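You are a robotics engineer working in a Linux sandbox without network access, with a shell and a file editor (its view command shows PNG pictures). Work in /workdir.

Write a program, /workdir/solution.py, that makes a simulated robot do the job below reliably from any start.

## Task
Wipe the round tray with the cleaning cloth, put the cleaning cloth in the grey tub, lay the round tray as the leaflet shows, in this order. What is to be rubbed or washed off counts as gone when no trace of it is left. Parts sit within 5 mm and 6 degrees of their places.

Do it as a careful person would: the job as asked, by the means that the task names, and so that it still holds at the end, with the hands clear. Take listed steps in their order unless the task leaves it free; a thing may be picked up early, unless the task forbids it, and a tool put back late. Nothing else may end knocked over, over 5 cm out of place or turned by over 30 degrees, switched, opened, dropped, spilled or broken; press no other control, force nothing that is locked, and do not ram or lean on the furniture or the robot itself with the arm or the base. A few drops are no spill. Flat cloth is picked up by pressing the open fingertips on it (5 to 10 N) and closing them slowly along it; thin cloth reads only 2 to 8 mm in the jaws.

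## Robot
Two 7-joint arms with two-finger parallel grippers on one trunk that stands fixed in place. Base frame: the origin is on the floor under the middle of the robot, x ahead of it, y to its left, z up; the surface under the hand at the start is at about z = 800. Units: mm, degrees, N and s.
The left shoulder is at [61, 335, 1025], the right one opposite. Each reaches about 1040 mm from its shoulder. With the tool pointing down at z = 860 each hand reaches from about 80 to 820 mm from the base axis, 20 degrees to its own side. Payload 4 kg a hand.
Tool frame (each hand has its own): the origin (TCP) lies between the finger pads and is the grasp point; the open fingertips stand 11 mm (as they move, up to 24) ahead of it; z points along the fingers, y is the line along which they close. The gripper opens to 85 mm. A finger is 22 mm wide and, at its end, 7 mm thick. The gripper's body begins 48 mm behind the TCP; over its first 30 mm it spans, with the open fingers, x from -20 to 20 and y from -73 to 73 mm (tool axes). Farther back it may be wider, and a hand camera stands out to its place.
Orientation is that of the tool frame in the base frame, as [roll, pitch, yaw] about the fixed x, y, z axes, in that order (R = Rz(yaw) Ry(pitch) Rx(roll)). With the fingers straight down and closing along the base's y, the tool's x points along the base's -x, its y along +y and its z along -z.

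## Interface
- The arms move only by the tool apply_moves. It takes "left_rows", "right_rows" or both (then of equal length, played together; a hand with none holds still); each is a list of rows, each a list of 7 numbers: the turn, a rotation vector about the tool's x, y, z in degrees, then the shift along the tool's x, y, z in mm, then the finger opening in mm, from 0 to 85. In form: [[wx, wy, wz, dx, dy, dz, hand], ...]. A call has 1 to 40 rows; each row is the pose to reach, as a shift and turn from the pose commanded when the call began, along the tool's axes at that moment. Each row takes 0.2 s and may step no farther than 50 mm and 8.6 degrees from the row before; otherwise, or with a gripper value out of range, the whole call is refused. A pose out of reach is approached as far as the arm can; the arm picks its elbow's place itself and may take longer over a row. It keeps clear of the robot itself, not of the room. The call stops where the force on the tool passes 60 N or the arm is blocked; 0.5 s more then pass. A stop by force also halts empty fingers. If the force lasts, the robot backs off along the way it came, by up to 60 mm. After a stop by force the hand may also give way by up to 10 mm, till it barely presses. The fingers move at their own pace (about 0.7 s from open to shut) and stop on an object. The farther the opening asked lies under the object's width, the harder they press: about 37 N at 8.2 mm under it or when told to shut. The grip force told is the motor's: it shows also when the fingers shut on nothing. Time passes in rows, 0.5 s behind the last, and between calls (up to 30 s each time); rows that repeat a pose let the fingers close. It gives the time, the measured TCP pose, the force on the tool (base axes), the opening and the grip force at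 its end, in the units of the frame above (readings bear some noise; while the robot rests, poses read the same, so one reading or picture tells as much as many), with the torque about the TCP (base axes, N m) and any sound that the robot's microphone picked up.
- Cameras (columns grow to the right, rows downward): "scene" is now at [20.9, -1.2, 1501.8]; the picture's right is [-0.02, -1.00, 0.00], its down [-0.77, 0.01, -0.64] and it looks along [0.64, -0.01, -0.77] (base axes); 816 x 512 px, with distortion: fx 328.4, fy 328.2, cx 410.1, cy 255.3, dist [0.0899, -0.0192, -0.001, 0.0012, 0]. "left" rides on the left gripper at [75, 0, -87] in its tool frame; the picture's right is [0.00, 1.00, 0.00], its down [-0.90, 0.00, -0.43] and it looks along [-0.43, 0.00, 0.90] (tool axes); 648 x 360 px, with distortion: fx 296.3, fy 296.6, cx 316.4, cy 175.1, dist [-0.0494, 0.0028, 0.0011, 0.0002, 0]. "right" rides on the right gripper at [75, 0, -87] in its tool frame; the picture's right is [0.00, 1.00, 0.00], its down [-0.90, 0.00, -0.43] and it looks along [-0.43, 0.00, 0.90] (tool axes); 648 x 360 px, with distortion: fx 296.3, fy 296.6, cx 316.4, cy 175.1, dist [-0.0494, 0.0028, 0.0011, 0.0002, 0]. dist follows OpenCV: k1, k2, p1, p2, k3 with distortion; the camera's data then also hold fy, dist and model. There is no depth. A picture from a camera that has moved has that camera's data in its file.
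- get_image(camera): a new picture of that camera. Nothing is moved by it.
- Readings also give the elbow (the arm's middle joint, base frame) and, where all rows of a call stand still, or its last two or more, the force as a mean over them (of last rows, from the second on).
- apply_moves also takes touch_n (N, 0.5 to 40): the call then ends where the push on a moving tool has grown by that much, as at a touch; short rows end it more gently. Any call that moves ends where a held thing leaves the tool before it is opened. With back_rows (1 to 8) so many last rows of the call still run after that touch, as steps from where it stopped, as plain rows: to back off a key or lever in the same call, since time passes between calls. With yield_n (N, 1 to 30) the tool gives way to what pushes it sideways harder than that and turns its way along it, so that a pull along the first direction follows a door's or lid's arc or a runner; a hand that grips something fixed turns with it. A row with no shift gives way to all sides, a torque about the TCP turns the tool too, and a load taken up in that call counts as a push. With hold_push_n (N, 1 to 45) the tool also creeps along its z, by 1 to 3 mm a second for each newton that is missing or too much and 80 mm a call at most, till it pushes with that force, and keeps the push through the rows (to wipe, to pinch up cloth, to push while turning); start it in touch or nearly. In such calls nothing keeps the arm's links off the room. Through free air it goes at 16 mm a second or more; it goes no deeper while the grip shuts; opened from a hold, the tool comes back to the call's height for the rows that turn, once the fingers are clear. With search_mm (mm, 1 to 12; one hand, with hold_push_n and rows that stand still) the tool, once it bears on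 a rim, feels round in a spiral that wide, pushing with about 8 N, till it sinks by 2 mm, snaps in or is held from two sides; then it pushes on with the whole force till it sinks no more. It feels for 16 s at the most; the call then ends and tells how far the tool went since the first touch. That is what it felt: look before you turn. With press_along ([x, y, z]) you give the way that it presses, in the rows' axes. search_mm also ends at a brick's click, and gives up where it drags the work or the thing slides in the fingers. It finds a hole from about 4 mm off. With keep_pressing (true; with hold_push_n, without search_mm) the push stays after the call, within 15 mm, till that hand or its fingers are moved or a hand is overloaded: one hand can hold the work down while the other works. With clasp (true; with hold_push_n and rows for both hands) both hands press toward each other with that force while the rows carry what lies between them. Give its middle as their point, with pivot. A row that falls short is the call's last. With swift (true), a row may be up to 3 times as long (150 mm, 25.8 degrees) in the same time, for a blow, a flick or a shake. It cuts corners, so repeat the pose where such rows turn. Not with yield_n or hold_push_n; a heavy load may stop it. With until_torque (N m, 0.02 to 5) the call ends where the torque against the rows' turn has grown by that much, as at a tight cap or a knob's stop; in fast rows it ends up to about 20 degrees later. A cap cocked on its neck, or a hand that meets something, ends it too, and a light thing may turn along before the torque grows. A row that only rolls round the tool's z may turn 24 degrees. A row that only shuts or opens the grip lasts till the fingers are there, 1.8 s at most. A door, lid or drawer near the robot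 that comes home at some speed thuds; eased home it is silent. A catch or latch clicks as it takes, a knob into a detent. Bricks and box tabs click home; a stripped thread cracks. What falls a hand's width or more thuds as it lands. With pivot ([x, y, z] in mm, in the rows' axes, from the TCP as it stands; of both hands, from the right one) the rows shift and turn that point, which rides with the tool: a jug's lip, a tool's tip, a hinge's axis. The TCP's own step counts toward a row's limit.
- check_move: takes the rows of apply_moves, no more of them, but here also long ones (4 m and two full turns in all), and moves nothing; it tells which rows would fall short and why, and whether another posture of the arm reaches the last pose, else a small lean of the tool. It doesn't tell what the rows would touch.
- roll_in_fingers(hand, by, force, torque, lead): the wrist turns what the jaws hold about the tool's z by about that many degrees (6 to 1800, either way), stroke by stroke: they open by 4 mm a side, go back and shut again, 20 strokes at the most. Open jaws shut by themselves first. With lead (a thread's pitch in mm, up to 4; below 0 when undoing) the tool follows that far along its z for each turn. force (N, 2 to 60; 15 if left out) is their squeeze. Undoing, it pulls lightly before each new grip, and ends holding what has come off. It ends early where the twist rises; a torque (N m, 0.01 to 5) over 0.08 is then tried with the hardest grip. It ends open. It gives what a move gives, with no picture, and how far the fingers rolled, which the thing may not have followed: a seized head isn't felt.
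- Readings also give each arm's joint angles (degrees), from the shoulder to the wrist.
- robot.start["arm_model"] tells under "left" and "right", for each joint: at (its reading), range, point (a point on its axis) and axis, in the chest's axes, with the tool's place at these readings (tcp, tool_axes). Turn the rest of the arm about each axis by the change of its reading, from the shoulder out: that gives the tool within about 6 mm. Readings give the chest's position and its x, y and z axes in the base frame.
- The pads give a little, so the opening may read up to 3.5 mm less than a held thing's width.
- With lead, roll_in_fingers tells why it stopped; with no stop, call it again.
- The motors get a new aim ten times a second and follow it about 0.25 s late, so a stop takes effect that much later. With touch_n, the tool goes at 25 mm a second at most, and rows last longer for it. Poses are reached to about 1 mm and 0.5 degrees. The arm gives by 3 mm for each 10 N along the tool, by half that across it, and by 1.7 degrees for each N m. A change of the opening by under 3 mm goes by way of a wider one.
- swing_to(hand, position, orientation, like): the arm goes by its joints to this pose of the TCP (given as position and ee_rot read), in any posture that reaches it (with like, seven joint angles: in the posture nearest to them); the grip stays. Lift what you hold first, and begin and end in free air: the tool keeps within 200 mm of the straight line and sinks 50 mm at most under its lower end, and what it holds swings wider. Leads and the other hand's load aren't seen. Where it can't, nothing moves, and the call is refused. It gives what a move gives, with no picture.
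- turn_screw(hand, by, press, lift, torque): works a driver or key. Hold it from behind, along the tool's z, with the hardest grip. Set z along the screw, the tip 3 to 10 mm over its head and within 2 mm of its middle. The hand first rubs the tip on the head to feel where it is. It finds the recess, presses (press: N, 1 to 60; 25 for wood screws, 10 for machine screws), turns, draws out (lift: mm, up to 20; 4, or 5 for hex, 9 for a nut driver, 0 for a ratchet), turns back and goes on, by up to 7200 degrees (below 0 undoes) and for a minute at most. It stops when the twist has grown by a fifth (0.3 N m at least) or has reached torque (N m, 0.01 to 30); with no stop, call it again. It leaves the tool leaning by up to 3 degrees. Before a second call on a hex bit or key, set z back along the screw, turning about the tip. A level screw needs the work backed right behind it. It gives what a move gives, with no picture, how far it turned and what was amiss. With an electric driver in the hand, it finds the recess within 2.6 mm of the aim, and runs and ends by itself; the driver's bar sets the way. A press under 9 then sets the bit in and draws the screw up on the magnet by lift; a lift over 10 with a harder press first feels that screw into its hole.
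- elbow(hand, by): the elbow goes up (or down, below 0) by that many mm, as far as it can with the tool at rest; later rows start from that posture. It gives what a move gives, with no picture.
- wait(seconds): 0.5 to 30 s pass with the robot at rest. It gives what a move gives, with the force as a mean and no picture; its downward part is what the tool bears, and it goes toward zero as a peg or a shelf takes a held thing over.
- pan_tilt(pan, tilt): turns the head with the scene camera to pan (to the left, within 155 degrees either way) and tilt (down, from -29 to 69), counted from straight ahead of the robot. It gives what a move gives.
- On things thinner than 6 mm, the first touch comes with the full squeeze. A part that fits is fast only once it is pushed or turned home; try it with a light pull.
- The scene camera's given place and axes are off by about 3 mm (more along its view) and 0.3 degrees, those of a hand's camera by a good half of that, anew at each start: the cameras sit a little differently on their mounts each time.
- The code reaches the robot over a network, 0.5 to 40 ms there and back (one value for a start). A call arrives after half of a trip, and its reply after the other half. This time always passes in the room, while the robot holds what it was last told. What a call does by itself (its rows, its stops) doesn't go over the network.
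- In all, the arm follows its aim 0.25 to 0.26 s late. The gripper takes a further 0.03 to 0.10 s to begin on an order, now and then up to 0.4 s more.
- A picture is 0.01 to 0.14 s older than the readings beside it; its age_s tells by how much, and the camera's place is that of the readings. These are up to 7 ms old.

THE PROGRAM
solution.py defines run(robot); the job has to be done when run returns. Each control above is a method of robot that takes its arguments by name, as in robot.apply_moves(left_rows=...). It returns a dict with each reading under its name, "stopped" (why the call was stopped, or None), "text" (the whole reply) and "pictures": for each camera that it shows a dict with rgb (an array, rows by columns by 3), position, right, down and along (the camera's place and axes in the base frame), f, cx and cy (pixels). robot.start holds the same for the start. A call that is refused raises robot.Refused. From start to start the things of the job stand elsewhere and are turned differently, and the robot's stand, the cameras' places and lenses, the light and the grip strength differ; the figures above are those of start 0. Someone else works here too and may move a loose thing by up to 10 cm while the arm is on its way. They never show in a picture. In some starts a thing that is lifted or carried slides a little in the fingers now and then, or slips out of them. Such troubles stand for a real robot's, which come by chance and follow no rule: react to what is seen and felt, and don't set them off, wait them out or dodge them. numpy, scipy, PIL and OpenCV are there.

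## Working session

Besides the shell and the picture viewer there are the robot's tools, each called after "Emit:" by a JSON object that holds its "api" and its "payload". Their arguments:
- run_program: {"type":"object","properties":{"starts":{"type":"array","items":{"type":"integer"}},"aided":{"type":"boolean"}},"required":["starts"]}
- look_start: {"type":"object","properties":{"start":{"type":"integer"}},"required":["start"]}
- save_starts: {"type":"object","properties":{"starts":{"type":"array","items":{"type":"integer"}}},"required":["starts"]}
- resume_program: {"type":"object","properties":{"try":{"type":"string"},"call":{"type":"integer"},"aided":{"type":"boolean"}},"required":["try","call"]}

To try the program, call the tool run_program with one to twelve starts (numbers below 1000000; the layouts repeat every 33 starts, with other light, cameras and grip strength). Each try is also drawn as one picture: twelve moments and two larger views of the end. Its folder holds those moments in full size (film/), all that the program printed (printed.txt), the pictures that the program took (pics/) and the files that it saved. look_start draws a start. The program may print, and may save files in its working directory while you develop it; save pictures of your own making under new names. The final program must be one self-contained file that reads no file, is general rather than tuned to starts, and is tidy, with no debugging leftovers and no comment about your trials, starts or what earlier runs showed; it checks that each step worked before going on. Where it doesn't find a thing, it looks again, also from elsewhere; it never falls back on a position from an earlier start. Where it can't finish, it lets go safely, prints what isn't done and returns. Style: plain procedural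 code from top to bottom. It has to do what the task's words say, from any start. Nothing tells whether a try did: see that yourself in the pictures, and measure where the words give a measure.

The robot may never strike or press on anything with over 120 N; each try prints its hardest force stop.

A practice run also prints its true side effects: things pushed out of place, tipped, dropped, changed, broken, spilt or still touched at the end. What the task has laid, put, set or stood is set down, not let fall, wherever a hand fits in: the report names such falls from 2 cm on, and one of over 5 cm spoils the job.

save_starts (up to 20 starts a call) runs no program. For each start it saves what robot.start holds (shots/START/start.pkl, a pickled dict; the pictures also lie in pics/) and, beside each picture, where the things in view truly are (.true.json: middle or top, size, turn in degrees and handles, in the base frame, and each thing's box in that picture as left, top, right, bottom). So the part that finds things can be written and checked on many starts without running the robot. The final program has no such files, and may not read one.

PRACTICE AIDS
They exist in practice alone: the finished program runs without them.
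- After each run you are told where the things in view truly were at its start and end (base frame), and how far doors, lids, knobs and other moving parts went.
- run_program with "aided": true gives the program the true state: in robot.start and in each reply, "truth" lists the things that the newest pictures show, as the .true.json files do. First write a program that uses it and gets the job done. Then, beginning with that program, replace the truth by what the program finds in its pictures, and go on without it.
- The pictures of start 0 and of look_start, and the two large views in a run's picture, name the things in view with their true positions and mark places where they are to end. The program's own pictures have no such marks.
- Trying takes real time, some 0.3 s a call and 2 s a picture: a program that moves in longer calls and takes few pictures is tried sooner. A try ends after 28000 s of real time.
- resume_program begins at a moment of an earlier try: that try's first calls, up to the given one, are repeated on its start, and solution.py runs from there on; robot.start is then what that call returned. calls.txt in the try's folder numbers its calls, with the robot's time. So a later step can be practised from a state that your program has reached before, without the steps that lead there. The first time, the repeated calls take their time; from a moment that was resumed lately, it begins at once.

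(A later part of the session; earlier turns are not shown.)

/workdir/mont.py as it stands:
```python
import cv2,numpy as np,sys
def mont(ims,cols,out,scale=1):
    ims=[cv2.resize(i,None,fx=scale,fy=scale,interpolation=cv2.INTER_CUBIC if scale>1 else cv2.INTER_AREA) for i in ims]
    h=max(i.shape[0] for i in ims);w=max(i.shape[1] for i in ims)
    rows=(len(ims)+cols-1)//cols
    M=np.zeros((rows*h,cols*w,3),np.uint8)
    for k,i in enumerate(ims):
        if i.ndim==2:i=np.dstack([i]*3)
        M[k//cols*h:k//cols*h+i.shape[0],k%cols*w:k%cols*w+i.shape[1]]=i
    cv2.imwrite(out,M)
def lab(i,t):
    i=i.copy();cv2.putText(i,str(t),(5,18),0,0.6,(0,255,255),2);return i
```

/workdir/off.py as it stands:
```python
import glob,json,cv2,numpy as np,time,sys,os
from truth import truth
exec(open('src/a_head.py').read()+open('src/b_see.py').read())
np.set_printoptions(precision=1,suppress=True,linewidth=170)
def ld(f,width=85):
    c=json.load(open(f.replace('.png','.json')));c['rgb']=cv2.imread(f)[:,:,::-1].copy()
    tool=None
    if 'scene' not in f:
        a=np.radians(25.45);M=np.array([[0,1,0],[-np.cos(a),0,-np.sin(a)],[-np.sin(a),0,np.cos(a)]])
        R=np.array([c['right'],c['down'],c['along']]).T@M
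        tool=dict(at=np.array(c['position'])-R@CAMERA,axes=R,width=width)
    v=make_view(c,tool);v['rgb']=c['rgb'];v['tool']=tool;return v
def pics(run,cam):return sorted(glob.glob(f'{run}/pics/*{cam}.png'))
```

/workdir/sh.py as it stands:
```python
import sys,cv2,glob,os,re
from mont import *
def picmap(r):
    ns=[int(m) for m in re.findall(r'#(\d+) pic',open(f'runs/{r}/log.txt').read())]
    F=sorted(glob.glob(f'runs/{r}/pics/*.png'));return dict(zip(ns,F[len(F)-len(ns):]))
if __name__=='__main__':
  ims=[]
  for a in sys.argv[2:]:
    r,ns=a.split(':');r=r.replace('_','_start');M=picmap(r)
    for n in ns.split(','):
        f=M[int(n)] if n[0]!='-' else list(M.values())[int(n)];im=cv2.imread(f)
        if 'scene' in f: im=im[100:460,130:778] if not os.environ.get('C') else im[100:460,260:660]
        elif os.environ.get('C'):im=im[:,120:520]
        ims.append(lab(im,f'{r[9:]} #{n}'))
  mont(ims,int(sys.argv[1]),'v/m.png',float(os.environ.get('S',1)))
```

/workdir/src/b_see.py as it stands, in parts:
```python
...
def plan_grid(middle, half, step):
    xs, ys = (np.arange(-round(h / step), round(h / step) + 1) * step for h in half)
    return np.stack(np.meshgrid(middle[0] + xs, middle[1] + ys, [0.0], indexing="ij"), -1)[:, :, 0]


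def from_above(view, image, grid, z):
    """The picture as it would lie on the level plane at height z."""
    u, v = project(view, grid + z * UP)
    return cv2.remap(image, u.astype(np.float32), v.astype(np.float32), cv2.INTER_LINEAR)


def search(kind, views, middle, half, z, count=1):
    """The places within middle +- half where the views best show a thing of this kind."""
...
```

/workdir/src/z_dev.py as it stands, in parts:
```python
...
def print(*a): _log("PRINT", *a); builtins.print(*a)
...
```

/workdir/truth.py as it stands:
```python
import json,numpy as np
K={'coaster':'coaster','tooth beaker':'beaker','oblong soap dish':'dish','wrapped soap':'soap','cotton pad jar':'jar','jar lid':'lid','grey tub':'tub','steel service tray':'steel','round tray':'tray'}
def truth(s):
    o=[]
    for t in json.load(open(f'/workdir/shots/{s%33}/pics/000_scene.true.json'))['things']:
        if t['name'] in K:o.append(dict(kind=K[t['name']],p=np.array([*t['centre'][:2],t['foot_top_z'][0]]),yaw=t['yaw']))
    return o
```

```bash
cd /workdir && grep -E '#[0-9]+ pic' runs/015_start100/log.txt | awk '{print $2,$4}' | sed -n '58,80p' | tr '\n' ' '; echo; sed -n '/#160 /,/#168 /p' runs/015_start100/log.txt | cut -c1-170; echo; sed -n '/#108 /,/#118 /p' runs/015_start111/log.txt | cut -c1-200; echo; sed -n '/#98 /,/#108 /p' runs/015_start113/log.txt | cut -c1-200; echo;  sed -n '/#181 /,/#198 /p' runs/015_start117/log.txt | cut -c1-220
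```

```text
#196 right #201 right #204 scene #206 left #208 right #210 right #213 scene #215 left #217 right #219 right #221 right #223 right #225 right #228 scene #230 left #232 right #234 right #237 scene #239 left #241 right #243 right #246 scene #248 left 
 302.2   #160 r n12 [342.7 206.6 872.3] w 58.0 f [-0.4 -0.5  0.3] q [ -99  -56 -129   63  -42   78  -37] 
 302.2   #161 pic right
 302.2   CONF soap err [-0.4 -1.   0. ] tilt 0 dyaw 0.3
 302.2 confirm <soap [342.6 207.  804. ] y-0.7 s0.79> . => 0.88
 303.6   #162 r n1 touch_n=4 [343.3 207.  857. ] w 58.0 f [-0.1 -0.4 -0.2] q [ -99  -57 -129   64  -42   76  -36] 
 305.0   #163 r n1 touch_n=4 [343.  206.9 837.1] w 58.0 f [0.1 0.5 0.3] q [ -99  -58 -131   65  -42   73  -36] 
 306.5   #164 r n3 [342.9 207.  837.5] w 40.0 f [-1.   0.4  0. ] q [ -99  -58 -131   65  -42   73  -36] 
 306.5 pick_up <plan right <soap [342.6 207.  804. ] y-0.7 s0.79>->[641.4 -55.  810. ] w40 take[342.9 207.  837.5  -0.7   0.1] put[641.4 -55.  843.5 -90.    0. ] c29.5 wi
 307.5   #165 r n2 [342.8 206.6 853.3] w 40.0 f [-0.4  0.4 -0.1] q [ -99  -57 -130   64  -42   75  -37] 
 310.8   #166 r n22 [533.5  40.3 947.2] w 28.1 f [ 2.2 -3.5  0.6] q [-121  -55 -118   56  -46   90  -69] stopped in row 15 (right hand): the held thing left the tool
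 310.8 set_down <plan right <soap [342.6 207.  804. ] y-0.7 s0.79>->[641.4 -55.  810. ] w40 take[342.9 207.  837.5  -0.7   0.1] put[641.4 -55.  843.5 -90.    0. ] c29.5 w
 310.8 put_back right => None
 312.4   #167 r n3 [531.7  43.2 947.4] w 58.2 f [-0.3  0.5 -0.1] q [-121  -55 -118   56  -46   90  -68] 
 313.5   #168 r n3 [531.6  42.7 987.3] w 58.2 f [-0.4  0.9 -0.7] q [-122  -53 -117   52  -46   95  -70] 

 211.1   #108 pic right
 211.1   CONF coaster err [ 0.6 -1.1 -0.4] tilt 0
 211.1 confirm <coaster [ 743.6 -100.1  805. ] y-90.0 s0.65> . => 0.97
 211.1 look_closely <coaster [ 743.6 -100.1  805. ] y-90.0 s0.65> => True
 211.1   CONF tray err [ 1.  -0.5  0. ] tilt 0
 211.1 follow <tray [ 692.8 -146.1  800. ] y0.0 s0.98> . => <tray [ 693.  -145.5  800. ] y0.0 s0.95>
 211.1   CONF coaster err [ 0.6 -1.1 -0.4] tilt 0
 211.1 confirm <coaster [ 743.6 -100.1  805. ] y-90.0 s0.65> . => 0.95
 211.1 inspect_tray . => True
 211.1 transfer <plan right <coaster [ 743.6 -100.1  805. ] y-90.0 s0.65>->[ 742.8 -100.1  805. ] w62.6 take[340.2  77.9 825.5  24.    8. ] put[ 741.  -100.9  826.5   24.     8. ] c16.5 wide80.6> => T
 211.1 plan_next [<dish [ 642.8 -106.1  805. ] y-90.0> <coaster [ 742.8 -192.1  805. ] y-90.0>] [<lid [431.3 164.9 804. ] y0.0 s0.83> <soap [502.6 428.3 800. ] y-132.3 s0.69> <beaker [433.6  80.3 804.
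 214.3   #109 r n8 [403.5 -46.  941.4] w 85.4 f [ 0.5 -0.7  0.5] q [ -98  -23 -120  115  -39   40   41] 
 214.3   #110 pic right
 214.3   CONF coaster err [ 0.9 -0.7 -0.4] tilt 0
 214.3 confirm <coaster [450.9  -3.7 804. ] y0.0 s0.61> . => 0.86
 214.3 look_closely <coaster [450.9  -3.7 804. ] y0.0 s0.61> => True
 214.3   CONF dish err [ 0.2 -0.9  0.4] tilt 0 dyaw -179.5
 214.3 confirm <dish [337.2 193.1 804. ] y-119.5 s0.88> . => 0.87
 214.3 carry_height <plan right <coaster [450.9  -3.7 804. ] y0.0 s0.61>->[ 742.8 -192.1  805. ] w62.6 take[451.6 -10.2 827.   96.   22. ] put[ 736.9 -194.7  828.    24.    22. ] c4.7 wide80.6> => 880
 218.1   #111 r n11 [452.4  -7.4 858.6] w 81.2 f [-0.3 -0.3  0.2] q [-135  -38 -148  101  -53   54  112] 
 218.1   #112 pic right
 218.1   CONF coaster err [ 0.5 -1.2 -0.4] tilt 0
 218.1 confirm <coaster [450.5  -4.2 804. ] y0.0 s0.61> . => 0.85
 219.4   #113 r n1 touch_n=4 [452.  -11.9 844.5] w 81.2 f [0.3 0.1 0.1] q [-136  -39 -149  102  -55   53  115] 
 220.2   #114 r n1 touch_n=6 [451.9 -11.2 845.5] w 81.2 f [ 0.3 -0.5 -0.1] q [-136  -38 -149  103  -55   52  115] 
 220.9   #115 r n1 touch_n=6 [450.3 -10.5 844.4] w 81.2 f [ 0.6  1.  -0.2] q [-135  -39 -149  102  -54   52  114] 
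 222.1   #116 r n1 touch_n=4 [450.5 -10.9 827.1] w 81.2 f [-0.2  0.3  0. ] q [-136  -41 -150  103  -57   51  117] 
 228.0   #117 r n3 [451.9 -11.4 828.7] w 65.2 f [ 2.4 -0.3  2.3] q [-136  -40 -150  104  -57   50  118] 
 228.0 pick_up <plan right <coaster [450.5  -4.2 804. ] y0.0 s0.61>->[ 742.8 -192.1  805. ] w62.6 take[451.9 -11.4 828.7  96.   22.2] put[ 736.9 -194.7  828.    24.    22. ] c4.7 wide80.6> => True
 228.9   #118 r n2 [450.4 -11.7 842. ] w 50.3 f [-0.1  0.2  0.2] q [-136  -39 -150  103  -55   52  115] 

 182.5   #98 r n2 [739.7 -51.5 937.4] w 69.0 f [-0.6  0.   0.4] q [ 14  56 -24  42  21  70  -6] 
 184.4   #99 r n3 [687.7 -71.6 941.9] w 85.2 f [-0.2 -0.2  0.1] q [ 10  44 -24  68  22  52 -12] 
 184.4   #100 pic right
 184.4   CONF coaster err [-0.4 -0.3 -0.4] tilt 0
 184.4 confirm <coaster [743.6 -49.3 805. ] y-90.0 s0.79> . => 0.93
 184.4 look_closely <coaster [743.6 -49.3 805. ] y-90.0 s0.79> => True
 184.4   CONF tray err [ 0.3 -0.2 -0. ] tilt 0
 184.4 follow <tray [692.1 -95.4 800. ] y0.0 s0.93> . => <tray [692.3 -95.2 800. ] y0.0 s0.90>
 184.4   CONF jar err [ 0.4 -0.1  0. ] tilt 0
 184.4 confirm <jar [ 643.4 -150.1  805. ] y-90.0 s0.86> . => 0.88
 184.4   CONF coaster err [-0.4 -0.3 -0.4] tilt 0
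 184.4 confirm <coaster [743.6 -49.3 805. ] y-90.0 s0.79> . => 0.92
 184.4 inspect_tray . => True
 184.4 transfer <plan right <coaster [743.6 -49.3 805. ] y-90.0 s0.79>->[742.1 -49.4 805. ] w62.6 take[333.4 127.6 826.4  24.   15. ] put[738.3 -51.1 827.4  24.   15. ] c9.3 wide80.6> => True
 184.4 plan_next [<dish [642.1 -55.4 805. ] y-90.0> <coaster [ 742.1 -141.4  805. ] y-90.0>] [<lid [514.  240.2 800. ] y0.0 s0.80> <soap [363.  271.2 804. ] y-74.1 s0.83> <beaker [431.   39.4 804. ] y
 188.7   #101 r n11 [284.8  -5.1 940.8] w 85.2 f [ 0.   0.2 -0.4] q [ 19  11 -41 123  18  29 -17] 
 188.7   #102 pic right
 188.7   CONF coaster err [-0.7 -0.6 -0.4] tilt 0
 188.7 confirm <coaster [319.3  44.4 804. ] y0.0 s0.76> . => 0.93
 188.7 look_closely <coaster [319.3  44.4 804. ] y0.0 s0.76> => True
 188.7 carry_height <plan right <coaster [319.3  44.4 804. ] y0.0 s0.76>->[ 742.1 -141.4  805. ] w62.6 take[318.6  38.  827.   84.   22. ] put[ 736.2 -144.   828.    24.    22. ] c4.7 wide80.6> => 915
 191.6   #103 r n7 [318.7  38.3 860.4] w 81.3 f [ 0.2  0.4 -0.2] q [ 15  32 -42 120  27  18  10] 
 191.6   #104 pic right
 191.6   CONF coaster err [-0.8 -0.8 -0.4] tilt 0
 191.6 confirm <coaster [319.2  44.2 804. ] y0.0 s0.76> . => 0.93
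 193.1   #105 r n1 touch_n=4 [318.7  36.9 843.9] w 81.3 f [0.4 0.  0. ] q [ 18  33 -38 121  29  15   9] 
 194.3   #106 r n1 touch_n=4 [318.6  37.8 826.9] w 81.3 f [ 0.8 -0.2  0.2] q [ 20  35 -35 122  30  12   8] 
 200.2   #107 r n3 [317.4  38.  827.3] w 65.9 f [-1.9  0.5  2.4] q [ 20  35 -35 122  30  12   9] 
 200.2 pick_up <plan right <coaster [319.2  44.2 804. ] y0.0 s0.76>->[ 742.1 -141.4  805. ] w62.6 take[317.4  38.  827.3  84.8  22.1] put[ 736.2 -144.   828.    24.    22. ] c4.7 wide80.6> => True
 201.1   #108 r n2 [321.2  38.5 842.5] w 50.8 f [ 3.  -0.6  0.9] q [ 17  34 -39 120  29  16  10] 

 303.9   #181 r n20 [ 636.2 -148.6  917.3] w 17.5 f [-0.2  0.6 -0.1] q [ -1  37 -33  90  37  40 -35] 
 303.9   #182 pic right
 303.9   EXP <lid [ 643.  -149.6  876.7] y-36.0> lid err [-2.  -2.6  0.2] tilt 0 FIT lid err [ -1.9  -1.  -10.6] tilt 0 SLID [  0.1   1.6 -10.8] 0.0
 303.9 held_part <plan right <lid [527.8 288.6 800. ] y0.0 s0.77>->[ 642.3 -150.3  857.7] w15 take[521.7 285.4 840.6  48.   22.3] put[ 635.8 -151.6  897.1   12.    22. ] c13.5 wide33> => <lid [ 643.1 -148.   865.9] y-36.
 304.9   #183 r n1 touch_n=6 [ 635.6 -150.8  921.5] w 17.5 f [-1.5 -0.7 -0.5] q [ -2  37 -33  90  36  41 -34] 
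 307.0   #184 r n8 touch_n=3 [ 635.8 -153.4  898.9] w 17.5 f [ 0.3 -0.3  0.2] q [ -1  38 -31  92  38  37 -36] 
 307.9   #185 r n2 [ 634.1 -154.7  920.9] w 17.5 f [ 0.2  0.7 -0.5] q [ -2  36 -33  90  36  40 -34] 
 307.9   #186 pic right
 307.9   EXP <lid [ 640.9 -155.7  880.3] y-36.0> lid err [-2.1 -2.7 -0.2] tilt 0 FIT lid err [-0.7  0.1 -7.2] tilt 0 SLID [ 1.4  2.8 -7. ] 0.0
 307.9 held_part <plan right <lid [527.8 288.6 800. ] y0.0 s0.77>->[ 642.3 -150.3  857.7] w15 take[521.7 285.4 840.6  48.   22.3] put[ 635.8 -151.6  897.1   12.    22. ] c13.5 wide33> => <lid [ 642.3 -152.9  873.3] y-36.
 308.9   #187 r n1 touch_n=6 [ 634.3 -150.9  918.3] w 17.5 f [ 0.6 -0.3 -1.1] q [ -2  37 -32  90  36  40 -34] 
 309.6   #188 r n1 touch_n=6 [ 633.8 -152.3  917.2] w 17.5 f [ 0.6 -0.7  0.2] q [ -2  37 -32  91  36  40 -34] 
 311.9   #189 r n7 touch_n=3 [ 634.4 -151.4  898.7] w 17.5 f [0.3 0.7 0.7] q [ -1  38 -31  92  37  37 -36] stopped in row 7 (right hand): TOUCH
 312.8   #190 r n2 [ 633.4 -152.4  918.1] w 17.5 f [-0.1  0.1 -0.3] q [ -2  36 -32  91  36  40 -34] 
 312.8   #191 pic right
 312.8   EXP <lid [ 640.2 -153.4  877.5] y-36.0> lid err [-1.8 -3.4  0. ] tilt 0 FIT lid err [-0.4 -0.8 -6.5] tilt 0 SLID [ 1.4  2.6 -6.5] 0.0
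 312.8 held_part <plan right <lid [527.8 288.6 800. ] y0.0 s0.77>->[ 642.3 -150.3  857.7] w15 take[521.7 285.4 840.6  48.   22.3] put[ 635.8 -151.6  897.1   12.    22. ] c13.5 wide33> => <lid [ 641.6 -150.8  871. ] y-36.
 313.8   #192 r n1 touch_n=6 [ 634.2 -151.8  916.8] w 17.5 f [-0.1  0.4 -0.2] q [ -1  37 -32  91  36  40 -34] 
 316.2   #193 r n8 touch_n=3 [ 635.5 -151.   898.7] w 17.5 f [0.5 0.6 0.6] q [  0  38 -30  92  37  37 -35] stopped in row 8 (right hand): TOUCH
 317.2   #194 r n2 [ 635.9 -151.   919.4] w 17.5 f [0.2 0.4 0.5] q [ -1  37 -32  90  35  40 -34] 
 317.2   #195 pic right
 317.2   EXP <lid [ 642.7 -152.   878.8] y-36.0> lid err [-2.3 -3.   0.3] tilt 0 FIT lid err [ -2.3  -1.4 -10.7] tilt 0 SLID [ -0.    1.6 -11. ] 0.0
 317.2 held_part <plan right <lid [527.8 288.6 800. ] y0.0 s0.77>->[ 642.3 -150.3  857.7] w15 take[521.7 285.4 840.6  48.   22.3] put[ 635.8 -151.6  897.1   12.    22. ] c13.5 wide33> => <lid [ 642.7 -150.4  867.8] y-36.
 318.3   #196 r n1 touch_n=6 [ 635.5 -150.9  920.8] w 17.5 f [-0.1  0.4 -0.5] q [ -1  36 -32  90  35  40 -33] 
 320.2   #197 r n7 touch_n=3 [ 635.2 -150.1  900.4] w 17.5 f [-0.3 -0.6 -1.1] q [  0  38 -30  92  36  37 -35] 
 321.1   #198 r n2 [ 636.5 -149.9  924.4] w 17.5 f [ 0.3 -0.6 -0.4] q [ -1  36 -32  90  34  41 -33] 
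```

```bash
cd /workdir && grep -n 'pick_up.*<lid' runs/015_start115/log.txt | cut -c1-50; sed -n '/pick_up.*<lid/,/look_closely/p' runs/015_start115/log.txt | cut -c1-170; grep -h 'pick_up.*<lid' -B1 runs/015*/log.txt | grep -o ' w [0-9.]* \|take\[[^]]*\]' | paste - - | awk '{print $2, $(NF-1), $NF}' | tr '\n' ';'
```

```text
338: 308.5 pick_up <plan right <lid [523.6 326.5 8
 308.5 pick_up <plan right <lid [523.6 326.5 800. ] y0.0 s0.77>->[ 642.9 -202.   857.7] w15 take[515.8 320.4 840.9  36.   29.9] put[ 633.6 -203.9  897.    12.    30. ] c2
 309.4   #175 r n2 [516.4 321.5 854.5] w 17.9 f [0.4 0.  0.1] q [-107  -64 -136   52  -38   46   -4] 
 314.6   #176 r n23 [ 633.8 -205.6  915.2] w 17.2 f [ 0.5  0.4 -0.5] q [-148  -32 -146  103  -50   26   46] 
 314.6   #177 pic right
 314.6   EXP <lid [ 643.4 -203.1  874.3] y-23.7> lid err [-0.6 -0.1 -1.2] tilt 7 FIT lid err [-0.5 -0.5 -1.2] tilt 7 SLID [ 0.2 -0.3  0. ] 0.0
 314.6 held_part <plan right <lid [523.6 326.5 800. ] y0.0 s0.77>->[ 642.9 -202.   857.7] w15 take[515.8 320.4 840.9  36.   29.9] put[ 633.6 -203.9  897.    12.    30. ] 
 315.5   #178 r n1 touch_n=6 [ 633.8 -203.9  910.5] w 17.2 f [-0.3  0.  -1. ] q [-148  -32 -147  104  -51   26   47] 
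 317.1   #179 r n7 touch_n=3 [ 634.  -203.7  902.1] w 17.2 f [-0.7 -0.3  0.3] q [-148  -33 -147  104  -52   24   48] stopped in row 5 (right hand): TOUCH
 317.1 set_down <plan right <lid [ 643.7 -201.6  857.7] y-90.0 s0.77>->[ 642.9 -202.   857.7] w15 take[515.8 320.4 840.9  36.   29.9] put[ 633.6 -203.9  897.    12.    30
 318.4   #180 r n3 [ 634.  -203.7  902.1] w 20.6 f [-0.1  0.1  0. ] q [-148  -33 -147  104  -52   24   48] 
 319.5   #181 r n3 [ 632.1 -204.1  941.4] w 20.6 f [-0.6 -0.4  0.2] q [-144  -30 -141  102  -46   30   42] 
 320.7   #182 r n3 [ 583.9 -217.   987.1] w 85.2 f [ 0.1  0.3 -0.6] q [-138  -27 -132   95  -32   50   30] 
 320.7   #183 pic right
 320.7   CONF lid err [-0.3  0.4 -3.8] tilt 10
 320.7 confirm <lid [ 643.7 -201.6  857.7] y-90.0 s0.77> . => 0.49
 322.9   #184 r n8 [ 618.2 -255.1  984.5] w 85.2 f [ 0.5 -0.3  0.4] q [-161  -36 -137   79  -45   74   93] 
 322.9   #185 pic right
 322.9   CONF lid err [-0.3  0.4 -3.8] tilt 10
 322.9 confirm <lid [ 643.7 -201.6  857.7] y-90.0 s0.77> . => 0.52
 326.5   #186 r n15 [ 594.7 -163.8  985.6] w 85.2 f [ 0.2  1.4 -0.2] q [-118  -51 -100   79  -42   71  -25] 
 326.5   #187 pic right
 326.5   CONF lid err [-0.3  0.4 -3.8] tilt 10
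 326.5 confirm <lid [ 643.7 -201.6  857.7] y-90.0 s0.77> . => 0.51
 326.5 look_closely <lid [ 643.7 -201.6  857.7] y-90.0 s0.77> => True
17.6 72.3 30.4];18.0 0. ];17.6 -0. ];17.6 11.9 14.7];17.0 11.9 22.2];17.7 36. 0.1];17.4 59.7 0.3];17.7 0. ];17.4 11.9 14.7];17.9 36. 29.9];17.5 48. 22.3];17.7 24.1 30.1];17.5 71.8 30.1];17.7 47.7 21.9];17.9 24.2 30.2];17.5 72. 30.2];17.4 48. 22.2];17.3 0. ];17.6 83.7 15.2];
```

```bash
cd /workdir && C=1 S=1.15 python sh.py 4 015_117:182,186 015_115:177,183,185,187 015_100:196,221
```

```text
(no output)
```

View /workdir/v/m.png

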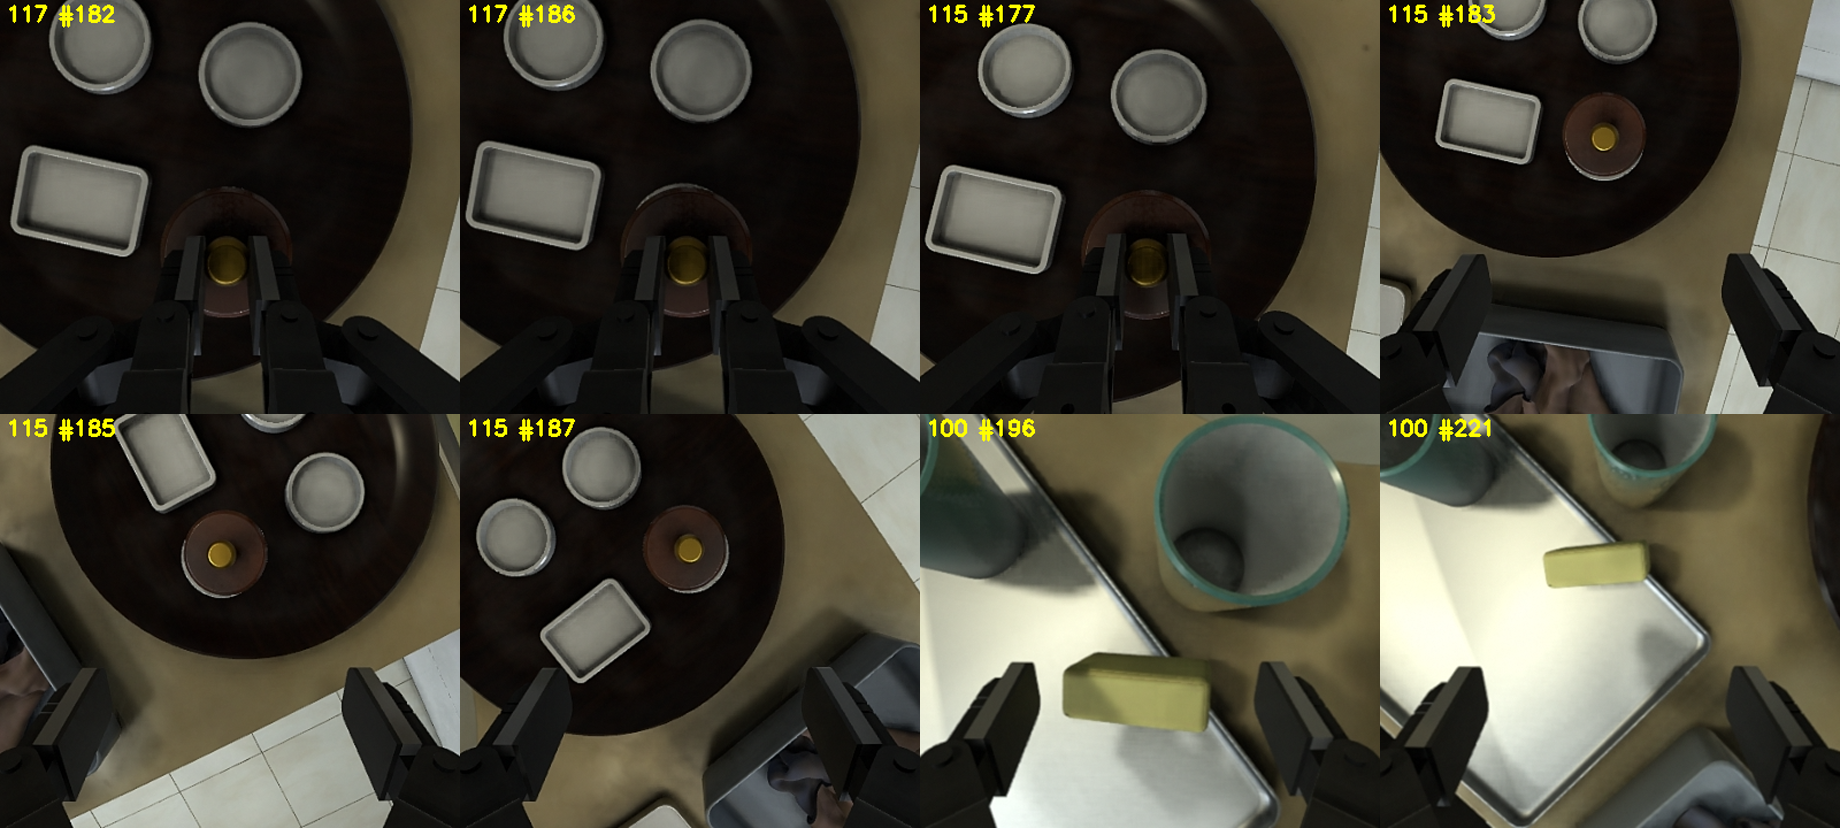

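```bash
cd /workdir
for s in 100 109 111 106; do grep -m1 SURVEY runs/015_start$s/log.txt | grep -o '<[a-z]* \|s[01]\.[0-9]*' | tr -d '\n'; echo; done; grep -h 'EXP.*\(dish\|soap\)' runs/015*/log.txt | awk -F'SLID' '{print}' | grep -v 'tilt [01] .*tilt' | cut -c1-220; python - <<'E'
import re,glob,numpy as np,collections
D=collections.defaultdict(list)
for f in sorted(glob.glob('/workdir/runs/015*/log.txt')):
    L=open(f).read().splitlines()
    for i,l in enumerate(L):
        m=re.search(r'set_down <plan \w+ <(\w+) \[.*?\]->\[([^\]]*)\]|set_down <plan \w+ <(\w+) .*?->\[([^\]]*)\].* take\[([^\]]*)\] put\[([^\]]*)\].*True',l)
        if m and m[3]:
            z=float(re.search(r'\[([^\]]*)\]',L[i-1])[1].split()[2])
            D[m[3]].append(round(z-float(m[6].split()[2]),1))
for k in D:print(k,sorted(D[k]))
E
```

```text
<lid s0.84<soap s0.79<beaker s0.60<beaker s0.49<dish s0.88<jar s0.82<coaster s0.77<coaster s0.76<steel s0.48<tub s0.61
<lid s0.96<soap s0.79<beaker s0.64<beaker s0.59<dish s0.78<jar s0.78<coaster s0.75<coaster s0.70<steel s0.61<tub s0.61
<lid s0.83<soap s0.69<beaker s0.59<beaker s0.40<dish s0.88<jar s0.87<coaster s0.65<coaster s0.61<steel s0.65<tub s0.64
<lid s0.80<soap s0.82<beaker s0.69<beaker s0.40<dish s0.77<jar s0.86<coaster s0.69<coaster s0.65<steel s0.57<tub s0.57
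 207.6   EXP <dish [641.1 -56.1 824.7] y-90.1> dish err [-0.9 -1.1  7. ] tilt 2 dyaw -0.1 FIT dish err [ 0.3 -0.7  1.8] tilt 2 dyaw 0.0 SLID [ 1.2  0.5 -5.3] 0.1
 226.8   EXP <dish [ 644.8 -102.8  822.2] y-90.1> dish err [ 0.8 -0.8  3.6] tilt 2 dyaw -0.1 FIT dish err [ 1.  -0.   3.6] tilt 2 dyaw 0.1 SLID [0.2 0.8 0. ] 0.2
 231.3   EXP <dish [ 640.1 -108.7  822.8] y-90.1> dish err [ 0.1 -1.7  3.2] tilt 2 dyaw -0.1 FIT dish err [ 0.3 -0.8  3.2] tilt 2 dyaw 0.1 SLID [0.2 0.8 0. ] 0.2
 817.7   EXP <soap [337.2 174.1 827.8] y-89.6> soap err [ 1.2  0.1 -7.2] tilt 167 dyaw -0.6 FIT soap err [ 0.5  0.4 -7.2] tilt 167 dyaw 0.1 SLID [-0.7  0.3  0. ] 0.7
 850.0   EXP <soap [642.1 -56.  827.1] y-90.5> soap err [ 0.1 -1.   0.1] tilt 180 dyaw -0.5 FIT soap err [ 0.3 -0.9  0.1] tilt 180 dyaw -0.6 SLID [0.2 0.1 0. ] -0.1
jar [-0.3, 0.0, 0.0, 0.5, 0.5, 0.6, 0.7, 0.8, 0.9, 0.9, 1.0, 1.2, 1.6]
dish [-0.9, -0.1, -0.1, 0.1, 0.1, 0.2, 0.2, 0.2, 0.4, 0.4, 1.1, 5.1, 7.4, 8.9]
coaster [-0.6, -0.6, -0.3, -0.3, -0.3, -0.1, 0.1, 0.2, 0.3, 0.3, 0.3, 0.5, 0.6, 0.6, 0.6, 0.7, 0.8, 1.1, 1.1, 1.1, 1.2, 1.6, 1.7, 1.9, 3.3]
lid [1.4, 1.4, 1.4, 1.4, 1.5, 1.5, 1.5, 1.6, 1.6, 1.7, 1.9, 2.3, 5.1]
soap [-5.9, -0.6, 0.1, 0.4, 0.4, 0.5, 0.5, 0.9, 0.9, 1.1, 1.1, 1.3, 3.5, 4.3, 7.1]
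beaker [-0.6, -0.5, -0.4, -0.3, -0.2, 0.0, 0.0, 0.1, 0.1, 0.2, 0.3, 0.4, 0.5, 0.6, 0.6, 0.7, 0.7, 0.8, 0.8, 1.1, 1.3, 1.3]
```

```bash
cd /workdir && cat > t14.py <<'E'
from off import *
from sh import picmap
from mont import *
ims=[]
for s in (100,109):
    M=picmap(f'015_start{s}');n=[k for k in M if 'scene' in M[k]][1];v=ld(M[n])
    T=[t for t in truth(s%33) if t['kind']=='tray'][0]['p']
    g=plan_grid(T+[-100,220,0],(400,500),1.4)
    im=from_above(v,v['rgb'],g,800)[::-1,::-1,::-1].copy()
    for x in range(-500,301,100):
        r=int((300-x)/1.4);cv2.line(im,(0,r),(2000,r),(0,255,255),1);cv2.putText(im,str(x),(2,r-2),0,.4,(0,0,255))
    for y in range(-200,701,100):
        c=int((720-y)/1.4);cv2.line(im,(c,0),(c,2000),(0,255,255),1);cv2.putText(im,str(y),(c+2,12),0,.4,(0,0,255))
    ims.append(im)
mont(ims,2,'v/m.png',1)
E
python t14.py
```

```text
(no output)
```

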